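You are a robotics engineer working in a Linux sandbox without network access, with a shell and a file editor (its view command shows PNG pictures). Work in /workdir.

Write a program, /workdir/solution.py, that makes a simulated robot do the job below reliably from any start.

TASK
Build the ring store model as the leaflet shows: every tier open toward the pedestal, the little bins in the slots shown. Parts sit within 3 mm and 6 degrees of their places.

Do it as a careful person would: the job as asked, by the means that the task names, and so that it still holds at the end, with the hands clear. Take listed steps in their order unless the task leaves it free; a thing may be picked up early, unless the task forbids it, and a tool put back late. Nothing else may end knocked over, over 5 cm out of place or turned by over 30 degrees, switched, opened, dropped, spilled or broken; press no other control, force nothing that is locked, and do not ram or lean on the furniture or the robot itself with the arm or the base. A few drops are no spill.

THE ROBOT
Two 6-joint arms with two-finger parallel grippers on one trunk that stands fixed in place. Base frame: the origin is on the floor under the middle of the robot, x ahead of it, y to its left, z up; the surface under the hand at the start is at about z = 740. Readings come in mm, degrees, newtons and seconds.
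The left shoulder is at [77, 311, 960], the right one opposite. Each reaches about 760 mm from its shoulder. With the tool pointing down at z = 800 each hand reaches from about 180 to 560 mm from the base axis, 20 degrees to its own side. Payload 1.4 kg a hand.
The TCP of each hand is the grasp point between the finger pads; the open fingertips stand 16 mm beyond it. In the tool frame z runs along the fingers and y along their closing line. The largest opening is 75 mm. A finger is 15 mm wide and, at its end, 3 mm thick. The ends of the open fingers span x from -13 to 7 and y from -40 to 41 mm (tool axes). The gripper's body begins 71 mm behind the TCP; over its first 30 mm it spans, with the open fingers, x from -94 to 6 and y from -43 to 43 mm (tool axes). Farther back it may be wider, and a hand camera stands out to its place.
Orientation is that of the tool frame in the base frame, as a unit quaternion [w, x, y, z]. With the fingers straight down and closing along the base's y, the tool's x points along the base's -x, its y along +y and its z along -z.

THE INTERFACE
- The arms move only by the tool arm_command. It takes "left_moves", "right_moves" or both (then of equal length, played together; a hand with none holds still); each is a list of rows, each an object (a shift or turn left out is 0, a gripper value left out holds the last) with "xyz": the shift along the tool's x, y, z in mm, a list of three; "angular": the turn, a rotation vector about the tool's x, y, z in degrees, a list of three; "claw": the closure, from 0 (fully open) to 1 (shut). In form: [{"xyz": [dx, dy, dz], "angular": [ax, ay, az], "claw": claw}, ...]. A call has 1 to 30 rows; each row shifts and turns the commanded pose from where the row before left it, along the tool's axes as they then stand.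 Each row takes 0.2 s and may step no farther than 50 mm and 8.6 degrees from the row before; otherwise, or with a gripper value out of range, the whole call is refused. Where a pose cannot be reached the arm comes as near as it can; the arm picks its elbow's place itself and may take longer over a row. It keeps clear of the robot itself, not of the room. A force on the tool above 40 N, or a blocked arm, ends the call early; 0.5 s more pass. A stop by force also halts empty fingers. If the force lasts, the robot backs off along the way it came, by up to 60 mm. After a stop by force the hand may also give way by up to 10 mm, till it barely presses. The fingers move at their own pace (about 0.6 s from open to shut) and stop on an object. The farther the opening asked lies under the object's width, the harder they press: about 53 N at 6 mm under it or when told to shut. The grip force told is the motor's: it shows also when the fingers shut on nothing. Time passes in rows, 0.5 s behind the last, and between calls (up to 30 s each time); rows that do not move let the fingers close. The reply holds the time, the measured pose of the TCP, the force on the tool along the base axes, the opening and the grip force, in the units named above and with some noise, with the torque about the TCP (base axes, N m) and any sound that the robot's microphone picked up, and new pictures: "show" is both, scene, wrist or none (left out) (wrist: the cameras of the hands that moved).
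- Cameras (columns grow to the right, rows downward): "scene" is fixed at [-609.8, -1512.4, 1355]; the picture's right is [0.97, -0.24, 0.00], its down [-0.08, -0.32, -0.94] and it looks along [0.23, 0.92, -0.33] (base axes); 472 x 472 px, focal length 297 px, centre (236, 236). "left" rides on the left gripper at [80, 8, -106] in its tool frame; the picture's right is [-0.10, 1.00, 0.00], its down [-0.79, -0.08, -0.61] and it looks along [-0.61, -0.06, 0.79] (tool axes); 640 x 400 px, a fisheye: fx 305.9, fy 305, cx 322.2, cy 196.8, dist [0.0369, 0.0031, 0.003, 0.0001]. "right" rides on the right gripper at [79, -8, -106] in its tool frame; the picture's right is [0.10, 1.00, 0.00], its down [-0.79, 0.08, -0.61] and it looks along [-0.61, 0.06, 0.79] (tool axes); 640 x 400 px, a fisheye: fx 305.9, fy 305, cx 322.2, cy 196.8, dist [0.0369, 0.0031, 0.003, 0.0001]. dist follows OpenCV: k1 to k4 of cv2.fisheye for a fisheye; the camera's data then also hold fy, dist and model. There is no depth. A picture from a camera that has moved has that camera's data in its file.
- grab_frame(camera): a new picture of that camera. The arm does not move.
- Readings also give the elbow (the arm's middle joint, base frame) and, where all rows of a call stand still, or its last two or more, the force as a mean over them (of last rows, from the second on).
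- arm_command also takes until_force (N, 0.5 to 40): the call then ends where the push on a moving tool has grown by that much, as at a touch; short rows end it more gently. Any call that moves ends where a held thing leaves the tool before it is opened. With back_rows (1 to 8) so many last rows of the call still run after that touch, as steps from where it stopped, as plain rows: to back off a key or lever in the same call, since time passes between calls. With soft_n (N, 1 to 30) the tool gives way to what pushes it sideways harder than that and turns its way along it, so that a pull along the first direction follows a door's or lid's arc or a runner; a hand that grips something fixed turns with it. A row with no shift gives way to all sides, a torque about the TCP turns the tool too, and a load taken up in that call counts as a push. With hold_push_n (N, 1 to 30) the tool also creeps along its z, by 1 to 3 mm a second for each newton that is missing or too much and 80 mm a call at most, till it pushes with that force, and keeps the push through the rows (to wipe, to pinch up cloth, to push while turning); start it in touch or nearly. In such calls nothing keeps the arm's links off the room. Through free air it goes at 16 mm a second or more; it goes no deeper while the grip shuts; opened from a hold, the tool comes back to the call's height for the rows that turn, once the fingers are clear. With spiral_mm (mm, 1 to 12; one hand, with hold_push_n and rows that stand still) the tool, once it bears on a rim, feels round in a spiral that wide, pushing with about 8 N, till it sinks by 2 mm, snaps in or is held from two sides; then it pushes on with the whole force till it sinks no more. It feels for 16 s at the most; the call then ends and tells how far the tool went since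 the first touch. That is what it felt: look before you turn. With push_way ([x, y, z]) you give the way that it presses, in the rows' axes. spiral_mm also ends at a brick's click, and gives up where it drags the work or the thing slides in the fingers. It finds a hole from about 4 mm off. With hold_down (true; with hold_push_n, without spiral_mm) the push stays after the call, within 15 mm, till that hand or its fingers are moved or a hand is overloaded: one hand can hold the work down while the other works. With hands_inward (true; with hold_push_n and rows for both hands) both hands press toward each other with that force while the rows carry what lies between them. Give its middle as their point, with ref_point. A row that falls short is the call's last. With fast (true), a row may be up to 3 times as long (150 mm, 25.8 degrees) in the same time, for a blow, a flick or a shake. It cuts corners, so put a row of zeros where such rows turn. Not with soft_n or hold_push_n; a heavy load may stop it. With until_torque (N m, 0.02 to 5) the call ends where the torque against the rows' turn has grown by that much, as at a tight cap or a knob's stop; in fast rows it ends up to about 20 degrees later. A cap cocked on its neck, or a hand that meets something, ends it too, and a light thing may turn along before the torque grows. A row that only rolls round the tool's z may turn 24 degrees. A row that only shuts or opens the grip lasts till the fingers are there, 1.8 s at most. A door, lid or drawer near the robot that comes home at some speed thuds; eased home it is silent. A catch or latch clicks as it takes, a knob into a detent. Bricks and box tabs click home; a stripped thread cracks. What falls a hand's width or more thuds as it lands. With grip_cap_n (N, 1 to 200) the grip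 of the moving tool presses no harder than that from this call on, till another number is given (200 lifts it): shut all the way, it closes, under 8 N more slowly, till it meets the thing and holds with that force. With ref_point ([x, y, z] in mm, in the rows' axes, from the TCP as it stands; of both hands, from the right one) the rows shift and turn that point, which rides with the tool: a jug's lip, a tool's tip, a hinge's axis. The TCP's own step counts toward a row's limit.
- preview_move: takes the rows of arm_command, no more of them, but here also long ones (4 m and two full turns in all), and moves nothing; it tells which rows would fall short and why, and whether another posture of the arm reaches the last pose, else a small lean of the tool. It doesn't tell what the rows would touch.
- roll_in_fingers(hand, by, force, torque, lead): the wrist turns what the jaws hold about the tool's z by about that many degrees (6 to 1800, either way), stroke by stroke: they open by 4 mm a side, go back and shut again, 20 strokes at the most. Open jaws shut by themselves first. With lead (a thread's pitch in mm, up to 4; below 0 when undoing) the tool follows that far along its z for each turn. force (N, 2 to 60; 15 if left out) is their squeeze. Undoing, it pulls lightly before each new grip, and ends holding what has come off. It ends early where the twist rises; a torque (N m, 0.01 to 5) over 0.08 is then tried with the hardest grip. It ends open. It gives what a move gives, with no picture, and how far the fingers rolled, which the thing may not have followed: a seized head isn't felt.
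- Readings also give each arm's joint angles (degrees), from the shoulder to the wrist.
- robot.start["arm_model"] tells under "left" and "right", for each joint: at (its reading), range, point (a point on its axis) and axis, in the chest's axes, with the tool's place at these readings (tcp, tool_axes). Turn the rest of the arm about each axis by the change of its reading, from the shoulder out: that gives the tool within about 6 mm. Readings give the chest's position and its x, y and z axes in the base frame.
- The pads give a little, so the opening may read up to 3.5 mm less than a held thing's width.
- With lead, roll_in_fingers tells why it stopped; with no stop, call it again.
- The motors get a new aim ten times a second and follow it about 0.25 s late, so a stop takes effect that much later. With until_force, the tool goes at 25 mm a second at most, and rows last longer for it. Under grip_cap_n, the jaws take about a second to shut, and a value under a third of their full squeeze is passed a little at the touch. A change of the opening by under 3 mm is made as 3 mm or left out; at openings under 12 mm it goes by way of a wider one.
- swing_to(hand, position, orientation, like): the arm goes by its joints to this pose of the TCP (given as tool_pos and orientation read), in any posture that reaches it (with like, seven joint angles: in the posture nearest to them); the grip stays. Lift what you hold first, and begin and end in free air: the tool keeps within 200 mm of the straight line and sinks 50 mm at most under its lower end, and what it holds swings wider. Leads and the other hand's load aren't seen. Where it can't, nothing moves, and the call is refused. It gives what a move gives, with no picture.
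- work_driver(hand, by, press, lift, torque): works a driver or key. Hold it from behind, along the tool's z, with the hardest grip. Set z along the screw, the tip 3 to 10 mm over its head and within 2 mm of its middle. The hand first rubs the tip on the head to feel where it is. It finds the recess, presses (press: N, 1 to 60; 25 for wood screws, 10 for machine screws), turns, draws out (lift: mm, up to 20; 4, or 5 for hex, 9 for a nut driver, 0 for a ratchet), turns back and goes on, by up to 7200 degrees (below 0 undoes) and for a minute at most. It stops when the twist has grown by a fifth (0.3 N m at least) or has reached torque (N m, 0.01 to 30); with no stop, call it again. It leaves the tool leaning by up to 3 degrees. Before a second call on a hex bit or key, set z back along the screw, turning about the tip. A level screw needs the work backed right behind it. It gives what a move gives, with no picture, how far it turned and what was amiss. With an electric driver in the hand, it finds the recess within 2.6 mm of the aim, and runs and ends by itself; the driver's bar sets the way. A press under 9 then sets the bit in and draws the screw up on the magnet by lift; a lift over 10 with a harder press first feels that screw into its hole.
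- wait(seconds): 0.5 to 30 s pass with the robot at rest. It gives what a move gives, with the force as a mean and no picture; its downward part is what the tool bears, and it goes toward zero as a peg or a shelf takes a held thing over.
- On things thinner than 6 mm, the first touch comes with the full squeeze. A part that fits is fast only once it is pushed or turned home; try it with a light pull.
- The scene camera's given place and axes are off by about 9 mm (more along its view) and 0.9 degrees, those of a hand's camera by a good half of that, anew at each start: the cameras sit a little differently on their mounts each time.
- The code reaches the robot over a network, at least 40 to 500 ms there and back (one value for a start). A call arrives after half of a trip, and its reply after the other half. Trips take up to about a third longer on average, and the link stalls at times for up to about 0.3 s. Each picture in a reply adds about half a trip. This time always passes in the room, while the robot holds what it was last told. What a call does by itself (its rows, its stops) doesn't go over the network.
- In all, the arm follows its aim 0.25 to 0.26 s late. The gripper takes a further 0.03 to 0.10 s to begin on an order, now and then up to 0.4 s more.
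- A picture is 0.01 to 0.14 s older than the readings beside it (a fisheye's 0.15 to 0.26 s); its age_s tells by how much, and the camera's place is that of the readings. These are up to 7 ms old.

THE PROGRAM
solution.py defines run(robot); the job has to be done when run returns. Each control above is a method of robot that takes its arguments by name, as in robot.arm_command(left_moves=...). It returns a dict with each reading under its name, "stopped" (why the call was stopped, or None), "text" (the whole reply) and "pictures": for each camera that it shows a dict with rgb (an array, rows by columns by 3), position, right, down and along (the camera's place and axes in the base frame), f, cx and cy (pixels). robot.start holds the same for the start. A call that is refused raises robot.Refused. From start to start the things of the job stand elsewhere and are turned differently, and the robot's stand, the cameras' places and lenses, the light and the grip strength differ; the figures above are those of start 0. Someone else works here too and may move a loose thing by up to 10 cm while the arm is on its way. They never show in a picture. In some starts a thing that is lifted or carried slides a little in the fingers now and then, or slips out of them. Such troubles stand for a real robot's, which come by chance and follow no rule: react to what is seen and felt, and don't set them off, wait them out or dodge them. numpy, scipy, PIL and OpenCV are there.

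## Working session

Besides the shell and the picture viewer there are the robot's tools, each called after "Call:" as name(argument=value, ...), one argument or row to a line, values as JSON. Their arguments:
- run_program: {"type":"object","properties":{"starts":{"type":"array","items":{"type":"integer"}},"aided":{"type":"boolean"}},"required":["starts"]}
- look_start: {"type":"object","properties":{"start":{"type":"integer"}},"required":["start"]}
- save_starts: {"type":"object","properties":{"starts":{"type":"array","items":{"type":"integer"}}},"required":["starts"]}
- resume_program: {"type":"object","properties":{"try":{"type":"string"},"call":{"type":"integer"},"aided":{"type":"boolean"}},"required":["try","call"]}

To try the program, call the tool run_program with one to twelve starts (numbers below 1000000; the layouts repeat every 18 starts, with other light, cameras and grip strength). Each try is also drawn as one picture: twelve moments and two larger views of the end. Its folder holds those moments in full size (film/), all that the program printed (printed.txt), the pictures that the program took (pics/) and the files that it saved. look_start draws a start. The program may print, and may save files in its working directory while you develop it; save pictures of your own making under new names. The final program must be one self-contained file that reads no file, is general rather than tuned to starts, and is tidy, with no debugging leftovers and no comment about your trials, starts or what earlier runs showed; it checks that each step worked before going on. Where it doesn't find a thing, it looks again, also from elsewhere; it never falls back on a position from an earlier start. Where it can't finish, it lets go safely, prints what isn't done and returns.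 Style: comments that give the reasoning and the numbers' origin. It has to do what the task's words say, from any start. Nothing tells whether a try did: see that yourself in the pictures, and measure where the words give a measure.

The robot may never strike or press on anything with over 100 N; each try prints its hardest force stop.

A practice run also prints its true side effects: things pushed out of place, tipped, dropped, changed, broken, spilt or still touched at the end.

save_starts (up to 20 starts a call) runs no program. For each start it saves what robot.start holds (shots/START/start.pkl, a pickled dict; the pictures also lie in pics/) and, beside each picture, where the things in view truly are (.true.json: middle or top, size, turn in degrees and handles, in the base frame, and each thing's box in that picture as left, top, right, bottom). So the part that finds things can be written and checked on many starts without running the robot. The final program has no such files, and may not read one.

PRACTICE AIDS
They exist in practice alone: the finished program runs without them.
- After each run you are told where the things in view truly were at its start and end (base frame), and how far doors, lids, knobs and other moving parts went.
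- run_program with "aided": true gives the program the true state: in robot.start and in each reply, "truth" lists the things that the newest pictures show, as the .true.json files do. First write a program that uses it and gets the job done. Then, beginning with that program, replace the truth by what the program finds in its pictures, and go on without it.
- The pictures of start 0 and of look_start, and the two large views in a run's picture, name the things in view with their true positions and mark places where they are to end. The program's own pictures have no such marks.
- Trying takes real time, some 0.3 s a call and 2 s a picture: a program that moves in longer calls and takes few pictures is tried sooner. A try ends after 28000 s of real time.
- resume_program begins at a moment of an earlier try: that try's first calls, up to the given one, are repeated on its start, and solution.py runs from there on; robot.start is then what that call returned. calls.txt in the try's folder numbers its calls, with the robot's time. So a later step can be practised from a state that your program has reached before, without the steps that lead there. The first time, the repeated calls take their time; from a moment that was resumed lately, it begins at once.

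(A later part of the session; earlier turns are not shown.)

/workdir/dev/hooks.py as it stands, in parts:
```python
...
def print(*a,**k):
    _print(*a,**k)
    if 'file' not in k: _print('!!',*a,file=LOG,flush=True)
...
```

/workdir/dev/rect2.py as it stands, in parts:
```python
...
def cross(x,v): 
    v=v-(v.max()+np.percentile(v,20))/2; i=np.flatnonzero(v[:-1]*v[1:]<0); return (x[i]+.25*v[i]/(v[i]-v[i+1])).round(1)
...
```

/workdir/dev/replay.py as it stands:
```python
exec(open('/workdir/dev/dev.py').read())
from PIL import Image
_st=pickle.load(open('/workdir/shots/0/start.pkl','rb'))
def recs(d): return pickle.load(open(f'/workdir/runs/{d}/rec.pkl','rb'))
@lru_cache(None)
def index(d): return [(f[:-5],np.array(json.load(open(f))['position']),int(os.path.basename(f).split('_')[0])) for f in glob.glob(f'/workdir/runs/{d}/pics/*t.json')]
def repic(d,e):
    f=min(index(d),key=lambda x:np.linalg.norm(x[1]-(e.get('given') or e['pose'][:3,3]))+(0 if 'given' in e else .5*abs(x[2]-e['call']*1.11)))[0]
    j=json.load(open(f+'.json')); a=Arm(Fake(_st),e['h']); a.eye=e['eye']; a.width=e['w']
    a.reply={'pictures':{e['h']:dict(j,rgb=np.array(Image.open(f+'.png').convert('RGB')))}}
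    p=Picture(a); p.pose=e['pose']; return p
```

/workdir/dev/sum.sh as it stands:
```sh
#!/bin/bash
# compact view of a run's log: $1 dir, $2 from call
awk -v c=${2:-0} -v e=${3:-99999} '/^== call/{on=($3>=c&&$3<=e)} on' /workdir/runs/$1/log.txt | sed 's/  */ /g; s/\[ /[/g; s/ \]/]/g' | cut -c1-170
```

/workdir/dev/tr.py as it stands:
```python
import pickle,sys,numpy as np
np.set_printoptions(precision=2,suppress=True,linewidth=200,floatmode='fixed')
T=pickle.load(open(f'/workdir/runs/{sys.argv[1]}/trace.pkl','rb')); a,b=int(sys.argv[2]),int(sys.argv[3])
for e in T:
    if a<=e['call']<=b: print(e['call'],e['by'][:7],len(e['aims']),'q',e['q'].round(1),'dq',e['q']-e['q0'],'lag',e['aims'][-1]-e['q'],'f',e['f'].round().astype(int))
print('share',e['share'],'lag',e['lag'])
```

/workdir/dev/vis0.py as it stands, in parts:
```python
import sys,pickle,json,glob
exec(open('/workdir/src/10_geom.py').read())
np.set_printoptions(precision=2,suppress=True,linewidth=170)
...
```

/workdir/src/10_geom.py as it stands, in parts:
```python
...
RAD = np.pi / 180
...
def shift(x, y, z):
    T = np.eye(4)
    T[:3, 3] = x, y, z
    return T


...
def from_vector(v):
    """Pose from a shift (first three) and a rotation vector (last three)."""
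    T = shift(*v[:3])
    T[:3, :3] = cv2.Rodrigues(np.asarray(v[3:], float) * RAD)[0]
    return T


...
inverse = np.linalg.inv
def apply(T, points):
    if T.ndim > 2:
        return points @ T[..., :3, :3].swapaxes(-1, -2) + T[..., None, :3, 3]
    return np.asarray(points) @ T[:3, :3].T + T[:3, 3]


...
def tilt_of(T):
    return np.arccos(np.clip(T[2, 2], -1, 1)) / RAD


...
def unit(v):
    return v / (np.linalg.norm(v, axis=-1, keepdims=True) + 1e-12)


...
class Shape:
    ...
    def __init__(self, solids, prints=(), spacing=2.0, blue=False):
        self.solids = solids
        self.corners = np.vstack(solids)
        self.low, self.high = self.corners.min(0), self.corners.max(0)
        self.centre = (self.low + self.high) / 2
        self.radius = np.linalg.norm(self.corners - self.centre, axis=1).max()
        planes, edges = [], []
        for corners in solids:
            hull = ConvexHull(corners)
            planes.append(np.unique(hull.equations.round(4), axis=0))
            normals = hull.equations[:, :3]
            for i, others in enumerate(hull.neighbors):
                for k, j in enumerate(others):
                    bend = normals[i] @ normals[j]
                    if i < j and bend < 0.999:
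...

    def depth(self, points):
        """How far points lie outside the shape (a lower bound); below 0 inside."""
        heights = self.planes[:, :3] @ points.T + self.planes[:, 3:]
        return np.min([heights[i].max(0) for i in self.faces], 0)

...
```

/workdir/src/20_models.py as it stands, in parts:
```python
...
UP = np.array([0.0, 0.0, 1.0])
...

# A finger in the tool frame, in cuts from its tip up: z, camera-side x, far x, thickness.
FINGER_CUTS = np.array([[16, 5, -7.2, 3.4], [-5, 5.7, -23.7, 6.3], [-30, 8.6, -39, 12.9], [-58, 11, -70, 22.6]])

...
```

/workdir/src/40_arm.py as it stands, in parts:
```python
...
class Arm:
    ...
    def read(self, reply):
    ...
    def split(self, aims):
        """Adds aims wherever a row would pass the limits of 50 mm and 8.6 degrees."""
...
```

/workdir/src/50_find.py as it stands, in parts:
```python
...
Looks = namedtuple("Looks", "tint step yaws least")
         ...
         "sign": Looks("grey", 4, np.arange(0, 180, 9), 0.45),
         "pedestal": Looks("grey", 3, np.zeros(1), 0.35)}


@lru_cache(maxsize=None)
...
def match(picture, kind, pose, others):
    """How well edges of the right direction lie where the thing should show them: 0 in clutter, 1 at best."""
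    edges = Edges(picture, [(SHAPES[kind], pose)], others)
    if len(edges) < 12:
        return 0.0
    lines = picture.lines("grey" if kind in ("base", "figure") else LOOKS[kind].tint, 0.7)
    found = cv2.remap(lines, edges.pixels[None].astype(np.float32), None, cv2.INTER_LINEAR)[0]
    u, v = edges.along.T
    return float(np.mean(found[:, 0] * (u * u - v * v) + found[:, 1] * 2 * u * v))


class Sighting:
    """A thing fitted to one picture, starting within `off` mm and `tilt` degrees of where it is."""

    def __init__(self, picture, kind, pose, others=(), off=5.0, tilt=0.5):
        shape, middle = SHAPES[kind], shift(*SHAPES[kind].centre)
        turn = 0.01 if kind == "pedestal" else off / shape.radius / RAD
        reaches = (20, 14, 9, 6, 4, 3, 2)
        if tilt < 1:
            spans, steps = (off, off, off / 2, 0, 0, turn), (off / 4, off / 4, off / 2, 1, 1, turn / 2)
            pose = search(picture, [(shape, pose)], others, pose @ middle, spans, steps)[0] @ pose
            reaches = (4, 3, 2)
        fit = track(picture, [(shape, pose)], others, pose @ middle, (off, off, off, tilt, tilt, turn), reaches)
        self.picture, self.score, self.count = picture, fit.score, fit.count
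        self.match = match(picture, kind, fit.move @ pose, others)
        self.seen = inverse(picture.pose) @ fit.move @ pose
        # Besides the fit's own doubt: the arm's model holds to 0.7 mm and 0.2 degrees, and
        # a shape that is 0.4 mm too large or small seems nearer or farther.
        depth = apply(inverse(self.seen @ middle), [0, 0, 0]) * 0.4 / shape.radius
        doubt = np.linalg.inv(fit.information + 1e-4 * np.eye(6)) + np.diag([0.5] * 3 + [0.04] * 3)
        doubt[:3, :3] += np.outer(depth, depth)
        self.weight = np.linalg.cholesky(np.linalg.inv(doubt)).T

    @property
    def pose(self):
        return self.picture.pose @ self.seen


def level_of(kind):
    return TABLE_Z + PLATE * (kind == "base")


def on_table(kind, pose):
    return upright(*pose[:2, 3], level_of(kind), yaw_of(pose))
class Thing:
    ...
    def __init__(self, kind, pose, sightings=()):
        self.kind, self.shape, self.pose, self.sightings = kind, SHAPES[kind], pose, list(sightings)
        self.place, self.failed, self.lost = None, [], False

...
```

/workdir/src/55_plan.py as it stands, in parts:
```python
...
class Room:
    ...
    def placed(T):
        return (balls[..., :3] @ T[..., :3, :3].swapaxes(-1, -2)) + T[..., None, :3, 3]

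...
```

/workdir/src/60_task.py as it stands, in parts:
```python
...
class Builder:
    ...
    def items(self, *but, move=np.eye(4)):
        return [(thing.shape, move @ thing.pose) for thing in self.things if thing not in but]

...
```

```bash
cd /workdir && dev/sum.sh 025_start0 0 | grep -v '^ grip' | awk '/^== call/{on=($6=="tier")} on' | cut -c1-120 | tail -82
```

```text
== call 24 real 64 tier [310. 251. -40.] Lw58y90p20 cost 0.1 -> tier 1 of the left tower
 sight 0.64 moved [-2.4 -2.6 2.7 -0.2]
 sight 0.66 moved [-1. -1.2 1.4 -0.]
 31 rel [2.2 -1.7 53.9 0. -0.1 -0.7] site [-0. -0.8 -1.] 0.76 load 0.65 [-0.5 -1.4 0.1] f [-11. 6. -0.]
 34 rel [4. 2.6 9.4 0.6 -0.9 0.] site [-1.9 -1.3 0.3] 0.78 load 0.68 [-0. 0. -0.] f [1. -0. 3.]
 37 rel [2.2 1.5 10.2 0.4 -0.6 -0.] site [-1.2 -2.1 0.7] 0.77 load 0.67 [-0. 0.1 0.] f [-1. 1. 2.]
 38 rel [0.5 0.4 3.7 0.1 -0.1 0.1] site [-1.2 -2.2 0.5] 0.79 load 0.68 [0. -0.1 0.] f [-3. 3. 4.]
 39 rel [-0.2 0.2 0.6 0.4 -0.1 0.1] site [-0.7 -2.1 0.7] 0.79 load 0.64 [-0.1 -0.2 -0.3] f [-9. 4. 6.]
 sits True [0.4 0.4 0.3] [-0.1 0.3 0.4 0.3] site 0.78
== call 42 real 91 tier [307. 122. -20.] Rw58y90p30 cost 0.2 -> tier 1 of the right tower
 sight 0.01 moved [-0. 0. 0. 0.]
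!! Setback: a tier is not where it was.
== call 50 real 104 tier [493. 377. -55.] Lw58y90p30 cost 0.3 -> tier 1 of the middle tower
 sight 0.61 moved [-3. -7. -0.4 -0.]
 sight 0.59 moved [-0.2 0.4 2.3 -0.1]
 57 rel [2.9 -11.9 38.1 -2.6 -0.1 -0.1] site [0. -1.3 -1.4] 0.76 load 0.64 [-1.2 -0.9 0.] f [-4. 3. 0.]
 61 rel [2.7 4.6 8.4 0.7 -0.5 0.2] site [-1.4 -3.8 0.6] 0.77 load 0.65 [0. -0.1 0.] f [1. 0. 3.]
 63 rel [2.1 2.9 10.3 0.7 -0.4 -0.1] site [-1.2 -3.6 1.] 0.77 load 0.65 [-0. 0. 0.] f [1. 1. 3.]
 64 rel [-0.1 0.3 0.3 0.3 0.1 0.2] site [-1.1 -4.2 0.2] 0.77 load 0.62 [-0.1 0. -0.] f [-4. 4. 3.]
 sits True [0.5 0.2 0.5] [0.1 0.3 0.2 0.3] site 0.76
== call 67 real 126 tier [291. 200. -31.] Rw58y90p25 cost 0.3 -> tier 1 of the right tower
 sight 0.61 moved [-1. -1.6 1. 0.2]
 sight 0.65 moved [0.4 0.5 0.4 -0.1]
 76 rel [0.1 4.8 54.9 2.5 0.2 -0.9] site [-1.4 -0.5 0.1] 0.78 load 0.63 [-0.7 -0.4 -2.5] f [6. 4. 1.]
 78 rel [-2.5 1. 8.4 0.1 0.5 0.1] site [-1.4 -1.4 -0.2] 0.78 load 0.64 [-0.1 0.1 0.] f [-1. -0. 3.]
 79 rel [-2.1 0.9 5.5 0.2 0.3 0.1] site [-1. -1.5 -0.5] 0.79 load 0.67 [0. -0.1 -0.1] f [-7. -5. 5.]
 85 rel [-2.9 0.2 11.5 0.6 0.6 0.] site [-1.2 -1.4 -0.2] 0.78 load 0.63 [-0. -0. 0.] f [0. 1. 2.]
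 86 rel [0.4 -0. 0.5 0.5 -0.4 -0.2] site [-1.2 -1.2 -0.6] 0.79 load 0.64 [-0.1 0.1 -0.] f [-7. -6. 3.]
 sits True [0.6 0. 0.7] [0.2 0.3 0. -0.4] site 0.77
== call 125 real 192 tier [316. 469. 47.] Lw58y90p20 cost 0.4 -> tier 2 of the left tower
 sight 0.58 moved [-2.7 -0.4 2.1 0.]
 sight 0.65 moved [-1.5 0.7 0.6 -0.2]
 call 133 ['stopped in row 5 (left hand): the held thing left the tool; the commanded pose is now the measured one']
!! Setback: the left arm fell short: stopped in row 5 (left hand): the held thing left the tool; the commanded pose is n
!! Setback: the tier has slipped out of the fingers.
== call 142 real 217 tier [394. 236. 76.] Lw44y0p20 cost 0.8 -> tier 2 of the left tower
 sight 0.50 moved [-0.7 2.5 1. 0.2]
 sight 0.55 moved [-0.6 0.6 1.6 -0.3]
 149 rel [2. -1. 49.1 0. 0.9 0.5] site [-2. 1.4 1.2] 0.73 load 0.50 [-0.8 -1. 0.1] f [-0. 0. 1.]
 152 rel [5.2 2.2 11.7 0.5 -1.3 0.7] site [-3.5 0.7 0.9] 0.73 load 0.47 [0.1 -0.1 0.] f [2. 1. 3.]
 155 rel [2.7 2.2 9.9 0.6 -0.8 0.] site [-3.5 -0.2 0.8] 0.73 load 0.48 [0.1 -0.2 0.] f [1. 1. 2.]
 156 rel [0.4 -0. 0. 0.1 -0. 0.1] site [-3.6 0.1 0.9] 0.71 load 0.48 [-0.4 0.2 -0.2] f [-6. 2. 5.]
 sits True [0.5 -0.1 0.3] [0.3 0. -0.1 0.2] site 0.73
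== call 159 real 243 tier [440. 496. 161.] Lw58y-90p10 cost 1.5 -> [440. 470. -150.]
 sight 0.58 moved [2.7 1.4 0.2 0.1]
 sight 0.61 moved [-0.1 0.6 1.9 -0.2]
 sight 0.57 moved [0.6 0. -0.2 -0.]
== call 170 real 254 tier [440. 468. -150.] Lw58y90p35 cost 0.4 -> tier 2 of the right tower
 sight 0.53 moved [0.6 -4. 0.6 -0.]
 sight 0.60 moved [0. -0.7 0.8 0.]
 179 rel [7.8 -5.5 56.3 -0.7 0.2 -0.9] site [-1.5 -1.8 -0.5] 0.69 load 0.64 [-0.2 -0.2 0.] f [-7. 6. -2.]
 183 rel [0.4 3.6 8.3 0.7 -0.1 0.1] site [-2. -4. 0.3] 0.69 load 0.65 [0.1 -0.1 -0.] f [-0. 1. 2.]
 185 rel [-0.5 2.7 10.2 0.7 0.1 -0.1] site [-1.8 -3.3 1.4] 0.68 load 0.63 [-0. 0. -0.] f [2. 1. 3.]
 186 rel [-0.1 1. 0.5 -0.1 0. 0.2] site [-0.9 -3.6 1.1] 0.70 load 0.62 [-0. 0. 0.] f [-6. 6. 4.]
 sits True [0.4 0.4 0.5] [0.3 -0.2 0.4 -0.1] site 0.74
== call 189 real 281 tier [346. 349. 63.] Lw58y-90p10 cost 1.6 -> [350. 320. 0.]
 sight 0.53 moved [-3.2 3. 2.8 0.2]
 sight 0.50 moved [0.1 1.7 0.3 -0.3]
 sight 0.61 moved [3. 0.4 1.1 -0.5]
== call 201 real 295 tier [353. 320. -0.] Lw58y90p30 cost 0.6 -> tier 2 of the middle tower
 sight 0.56 moved [2.1 -3.3 -0.6 0.]
 sight 0.61 moved [0.6 -0.8 2. -0.1]
 209 rel [5. 2.4 57.7 0.8 -0.3 -1.2] site [0.6 1.7 1.3] 0.76 load 0.58 [-1.8 -0.7 0.1] f [2. -2. 2.]
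 213 rel [3.1 5. 9.4 0.8 -0.5 0.2] site [-0.6 -2.2 1.] 0.73 load 0.60 [0. -0. -0.1] f [0. 0. 4.]
 215 rel [1.3 1.8 9.9 0.4 -0.4 -0.2] site [-1.2 -1.7 1.5] 0.73 load 0.60 [0. -0. -0.] f [0. 1. 3.]
 216 rel [-0.2 0.4 0.1 -0. 0.2 0.1] site [-1.2 -2.2 1.] 0.73 load 0.61 [-0. 0. 0.] f [-2. 2. 2.]
 sits True [0.4 -0.1 0.3] [-0. 0.3 -0.1 0.2] site 0.75
== call 303 real 457 tier [293. 406. -59.] Lw44y0p20 cost 0.9 -> tier 3 of the left tower
 sight -0.01 moved [-0. -0. 0. 0.]
!! Setback: a tier is not where it was.
Traceback (most recent call last):
 File "<string>", line 79, in dev_run
 File "/workdir/src/60_task.py", line 349, in build
 self.attempt(move)
 ~~~~~~~~~~~~^^^^^^
 File "/workdir/src/60_task.py", line 327, in attempt
 raise Failed(f"a {thing.kind} is nowhere to be found upright on the table")
<run_path>.Failed: a tier is nowhere to be found upright on the table

!! EXC Failed('a tier is nowhere to be found upright on the table')
!! calls 379 real 638 missing ['tier 3 of the left tower', 'tier 3 of the middle tower', 'tier 3 of the right tower']
```

```bash
cd /workdir && python dev/tr.py 025_start0 128 136 | cut -c1-150; sed -n '130,143p' runs/025_start0/calls.txt | tr '\n' ';'; python - <<'E'
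import glob,cv2,numpy as np,os
fs=sorted(glob.glob('/workdir/runs/025_start0/pics/*t.png')); n=[int(os.path.basename(f)[:3]) for f in fs]
sel=[f for f,k in zip(fs,n) if 138<=k<=160][:9]; print([os.path.basename(f) for f in sel])
ims=[cv2.imread(f)[::-1,::-1] for f in sel]
while len(ims)%3: ims.append(ims[0]*0)
cv2.imwrite('/workdir/pics/a.png',cv2.resize(np.vstack([np.hstack(ims[i:i+3]) for i in range(0,len(ims),3)]),None,fx=.75,fy=.75,interpolation=cv2.INTER_AREA))
E
```

```text
128 run_in 11 q [-31.10  24.10 118.30  49.70 110.60 104.80] dq [ 0.30  3.47  1.60 -4.27  0.30  0.50] lag [ 0.57  0.60  1.06 -0.85  0.95  0.90] f [0 1 
129 run_in 8 q [-30.80  23.40 119.00  49.70 110.40 104.80] dq [ 0.29 -0.68  0.77  0.05 -0.20 -0.01] lag [ 0.49  0.70  0.75 -0.65  1.01  0.82] f [0 2 3
130 go_on 7 q [-30.80  27.90 121.10  43.00 110.50 104.80] dq [-0.01  4.49  2.06 -6.73  0.11  0.00] lag [ 0.46  1.00  0.48 -0.51  0.91  0.77] f [1 2 3]
131 grip 1 q [-30.80  27.90 121.10  43.00 110.50 104.90] dq [ 0.00  0.04  0.04  0.01 -0.01  0.10] lag [ 0.46  0.96  0.44 -0.52  0.91  0.67] f [-2  0  
132 follow 4 q [-30.70  23.50 119.50  48.30 110.70 105.00] dq [ 0.13 -4.45 -1.66  5.27  0.18  0.10] lag [ 0.36 -1.31 -0.63  0.74  0.72  0.60] f [-1  1
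133 follow 26 q [-27.70  21.90 113.60  55.10 110.60 102.00] dq [ 3.01 -1.59 -5.90  6.79 -0.10 -3.00] lag [ 50.01  34.09 -67.40  17.42  -3.61 -50.14] f
135 follow 8 q [-27.60  18.10 110.40  61.60 110.60 102.10] dq [ 0.09 -3.79 -3.19  6.50  0.00  0.10] lag [-0.03 -1.26 -0.79  0.56 -0.02 -0.07] f [ 0 -1
136 follow 8 q [-27.60  15.00 106.60  68.10 110.60 102.20] dq [-0.03 -3.12 -3.75  6.56  0.01  0.09] lag [ 0.02 -1.15 -0.83  0.50 -0.04 -0.13] f [-1  0
share [-0.55 -0.05 -0.05 -0.12 -0.23 -0.51] lag [ 1.17 -0.32 -1.01  0.75  0.52  0.56]
130 424.3 s arm_command;131 426.7 s arm_command;132 428.3 s arm_command;133 431.2 s arm_command;134 432.3 s swing_to;135 434.7 s arm_command;136 437.1 s arm_command;137 444.3 s arm_command;138 446.7 s arm_command;139 454.1 s arm_command;140 455.6 s arm_command;141 461.7 s arm_command;142 469.4 s arm_command;143 477.5 s arm_command;['140_right.png', '141_right.png', '144_right.png', '148_right.png', '152_right.png', '154_right.png', '155_right.png', '158_right.png']
```

View /workdir/pics/a.png

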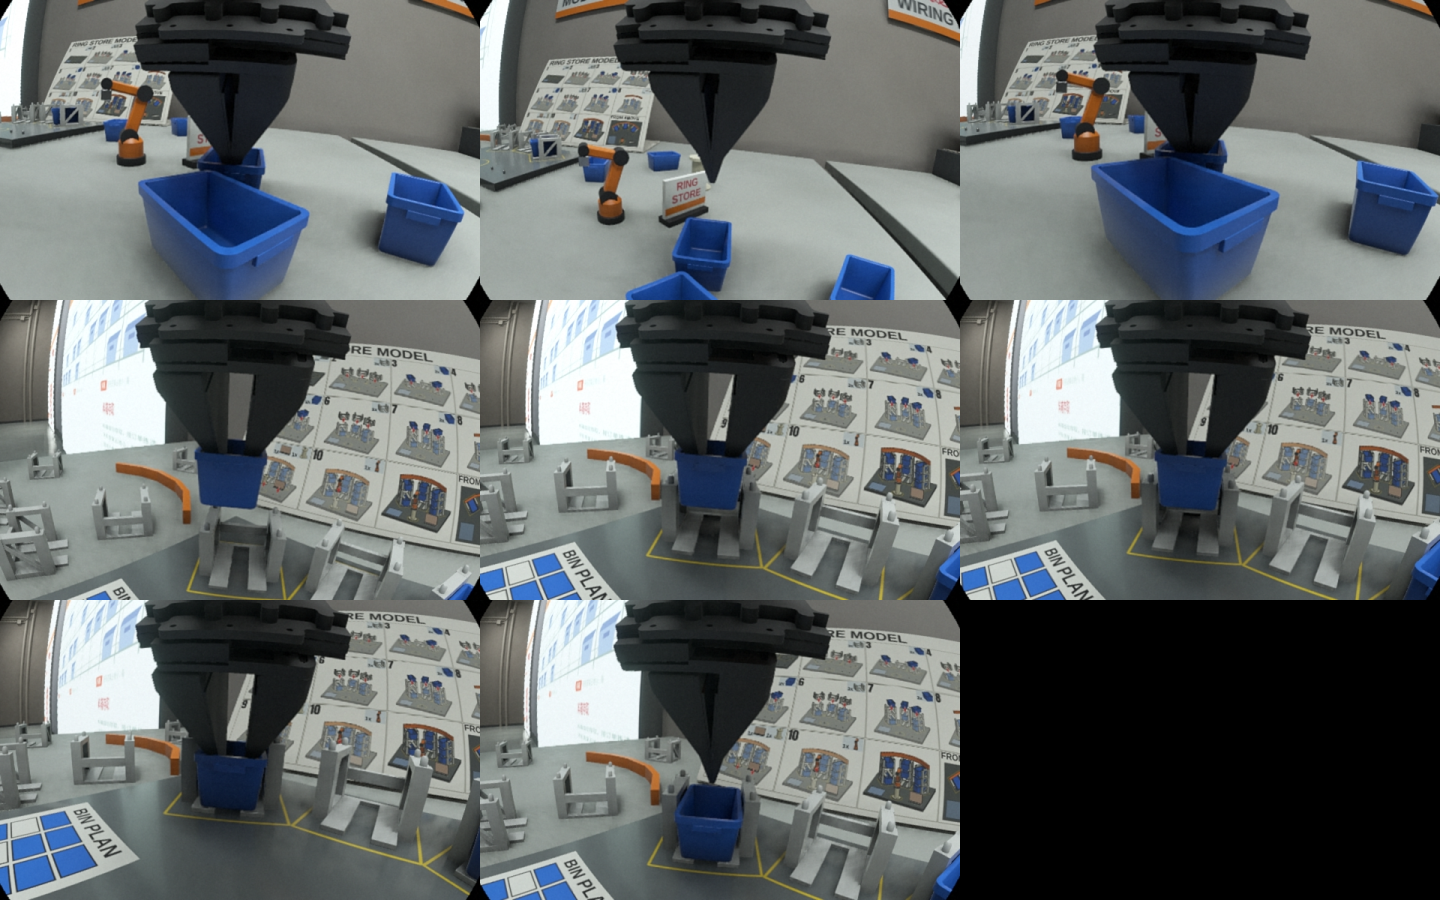

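```bash
cd /workdir && cat > dev/pics.py <<'E'
import glob,cv2,numpy as np,os,sys
d,a,cnt=sys.argv[1],int(sys.argv[2]),int(sys.argv[3]); sc=float(sys.argv[4]) if len(sys.argv)>4 else .75
fs=sorted(glob.glob(f'/workdir/runs/{d}/pics/*t.png'),key=lambda f:int(os.path.basename(f).split('_')[0]))
sel=[f for f in fs if int(os.path.basename(f).split('_')[0])>=a][:cnt]; print([os.path.basename(f) for f in sel])
ims=[cv2.imread(f)[::-1,::-1] for f in sel]; c=min(3,len(ims)) if sc<1 else 2
while len(ims)%c: ims.append(ims[0]*0)
cv2.imwrite('/workdir/pics/a.png',cv2.resize(np.vstack([np.hstack(ims[i:i+c]) for i in range(0,len(ims),c)]),None,fx=sc,fy=sc,interpolation=cv2.INTER_AREA))
E
python dev/pics.py 025_start0 160 6
```

```text
['161_left.png', '164_left.png', '167_left.png', '173_left.png', '175_left.png', '177_left.png']
```

View /workdir/pics/a.png

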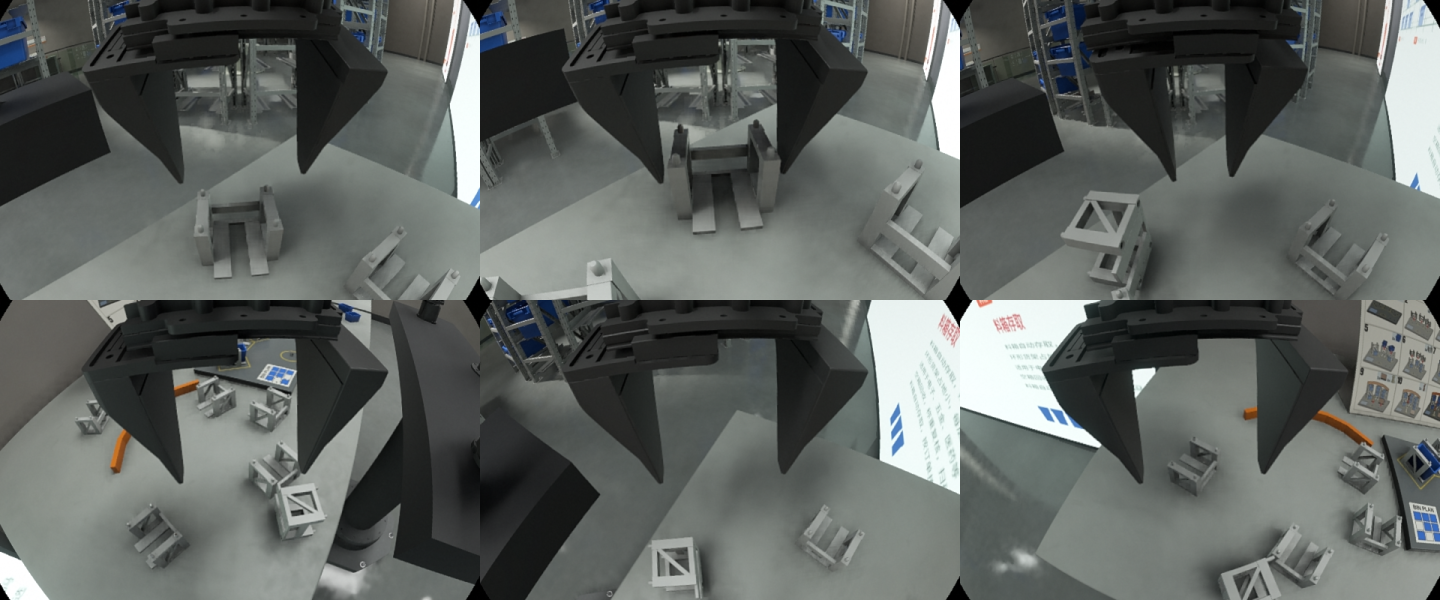

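```bash
cd /workdir
python - <<'E'
s=open('src/10_geom.py').read()
s=s.replace('''    def depth(self, points):''','''    def placed(self, T):
        """The same shape in another frame."""
        shape = copy(self)
        shape.solids = [apply(T, corners) for corners in self.solids]
        shape.planes, shape.points = self.planes @ inverse(T), apply(T, self.points)
        shape.tangents, shape.normals1, shape.normals2 = (
            v @ T[:3, :3].T for v in (self.tangents, self.normals1, self.normals2))
        shape.take_measure()
        return shape

    def take_measure(self):
        self.corners = np.vstack(self.solids)
        self.low, self.high = self.corners.min(0), self.corners.max(0)
        self.centre = (self.low + self.high) / 2
        self.radius = np.linalg.norm(self.corners - self.centre, axis=1).max()

    def depth(self, points):''')
s=s.replace('''        self.corners = np.vstack(solids)
        self.low, self.high = self.corners.min(0), self.corners.max(0)
        self.centre = (self.low + self.high) / 2
        self.radius = np.linalg.norm(self.corners - self.centre, axis=1).max()
''','''        self.take_measure()
''')
open('src/10_geom.py','w').write(s)

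s=open('src/20_models.py').read()
s=s.replace('''
# A finger in the tool frame''','''
# A part that falls may come to rest on another side; lying so, it counts as a kind of its own.
DOWN = {"on its left": (-1, 0, 0), "on its right": (1, 0, 0), "on its front": (0, -1, 0), "on its back": (0, 1, 0),
        "upside down": (0, 0, 1)}
FALLS = {"tier": list(DOWN), "bin": ["on its left", "on its back", "upside down"], "sign": ["on its left", "on its back"],
         "pedestal": ["on its back"], "figure": list(DOWN)[:4]}
Rest = namedtuple("Rest", "part pose")       # which part a kind is, and that part's pose in the kind's frame


def resting(shape, down):
    """The pose of a shape that lies on whichever face about this way down leaves its middle lowest."""
    faces = ConvexHull(shape.corners).equations
    faces = faces[faces[:, :3] @ down > 0.9]
    normal = faces[np.argmax(faces @ np.r_[shape.centre, 1]), :3]
    axis = np.cross(normal, -UP) + [1e-9, 0, 0]
    T = from_vector(np.r_[0, 0, 0, unit(axis) * np.arccos(-normal[2]) / RAD])
    lying = shape.placed(T)
    return shift(*-lying.centre[:2], -lying.low[2]) @ T


RESTS = {kind: Rest(kind, np.eye(4)) for kind in SHAPES}
RESTS.update({f"{part} {side}": Rest(part, resting(SHAPES[part], DOWN[side])) for part in FALLS for side in FALLS[part]})
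SHAPES = {kind: SHAPES[rest.part].placed(rest.pose) for kind, rest in RESTS.items()}

# A finger in the tool frame''')
open('src/20_models.py','w').write(s)

s=open('src/50_find.py').read()
s=s.replace('''         "pedestal": Looks("grey", 3, np.zeros(1), 0.35)}
''','''         "pedestal": Looks("grey", 3, np.zeros(1), 0.35)}
LOOKS = {kind: LOOKS.get(kind) or LOOKS[rest.part]._replace(yaws=np.arange(0, 360, 9)) for kind, rest in RESTS.items()}
''')
s=s.replace('''"grey" if kind in ("base", "figure")''','''"grey" if RESTS[kind].part in ("base", "figure")''')
s=s.replace('''        self.kind, self.shape, self.pose, self.sightings = kind, SHAPES[kind], pose, list(sightings)
''','''        self.kind, self.pose, self.sightings = kind, pose, list(sightings)
''')
s=s.replace('''    @property
    def loose(self):''','''    @property
    def shape(self):
        return SHAPES[self.kind]

    @property
    def part(self):
        return RESTS[self.kind].part

    @property
    def loose(self):''')
open('src/50_find.py','w').write(s)
E
python - <<'E'
exec(open('/workdir/dev/dev.py').read())
for k,r in RESTS.items():
    if k!=r.part: print(k,round(tilt_of(r.pose),1),(SHAPES[k].high-SHAPES[k].low).round(),r.pose[2,:3])
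E
```

```text
tier on its left 90.0 [44. 56. 58.] [1. 0. 0.]
tier on its right 90.0 [44. 56. 58.] [-1.  0.  0.]
tier on its front 107.9 [58. 58. 54.] [ 0.    0.95 -0.31]
tier on its back 90.0 [58. 44. 56.] [ 0. -1.  0.]
tier upside down 179.8 [58. 56. 44.] [ 0.  0. -1.]
bin on its left 82.2 [34. 56. 37.] [0.99 0.   0.14]
bin on its back 82.4 [37. 37. 56.] [ 0.   -0.99  0.13]
bin upside down 179.8 [37. 56. 30.] [ 0.  0. -1.]
sign on its left 90.0 [48. 18. 59.] [1. 0. 0.]
sign on its back 98.9 [59. 49. 19.] [ 0.   -0.99 -0.15]
pedestal on its back 95.4 [40. 57. 40.] [ 0.   -1.   -0.09]
figure on its left 94.7 [82. 49. 30.] [ 1.    0.01 -0.08]
figure on its right 94.7 [82. 49. 30.] [-1.    0.01 -0.08]
figure on its front 85.5 [29. 80. 49.] [0.   1.   0.08]
figure on its back 77.2 [29. 87. 48.] [ 0.   -0.98  0.22]
```

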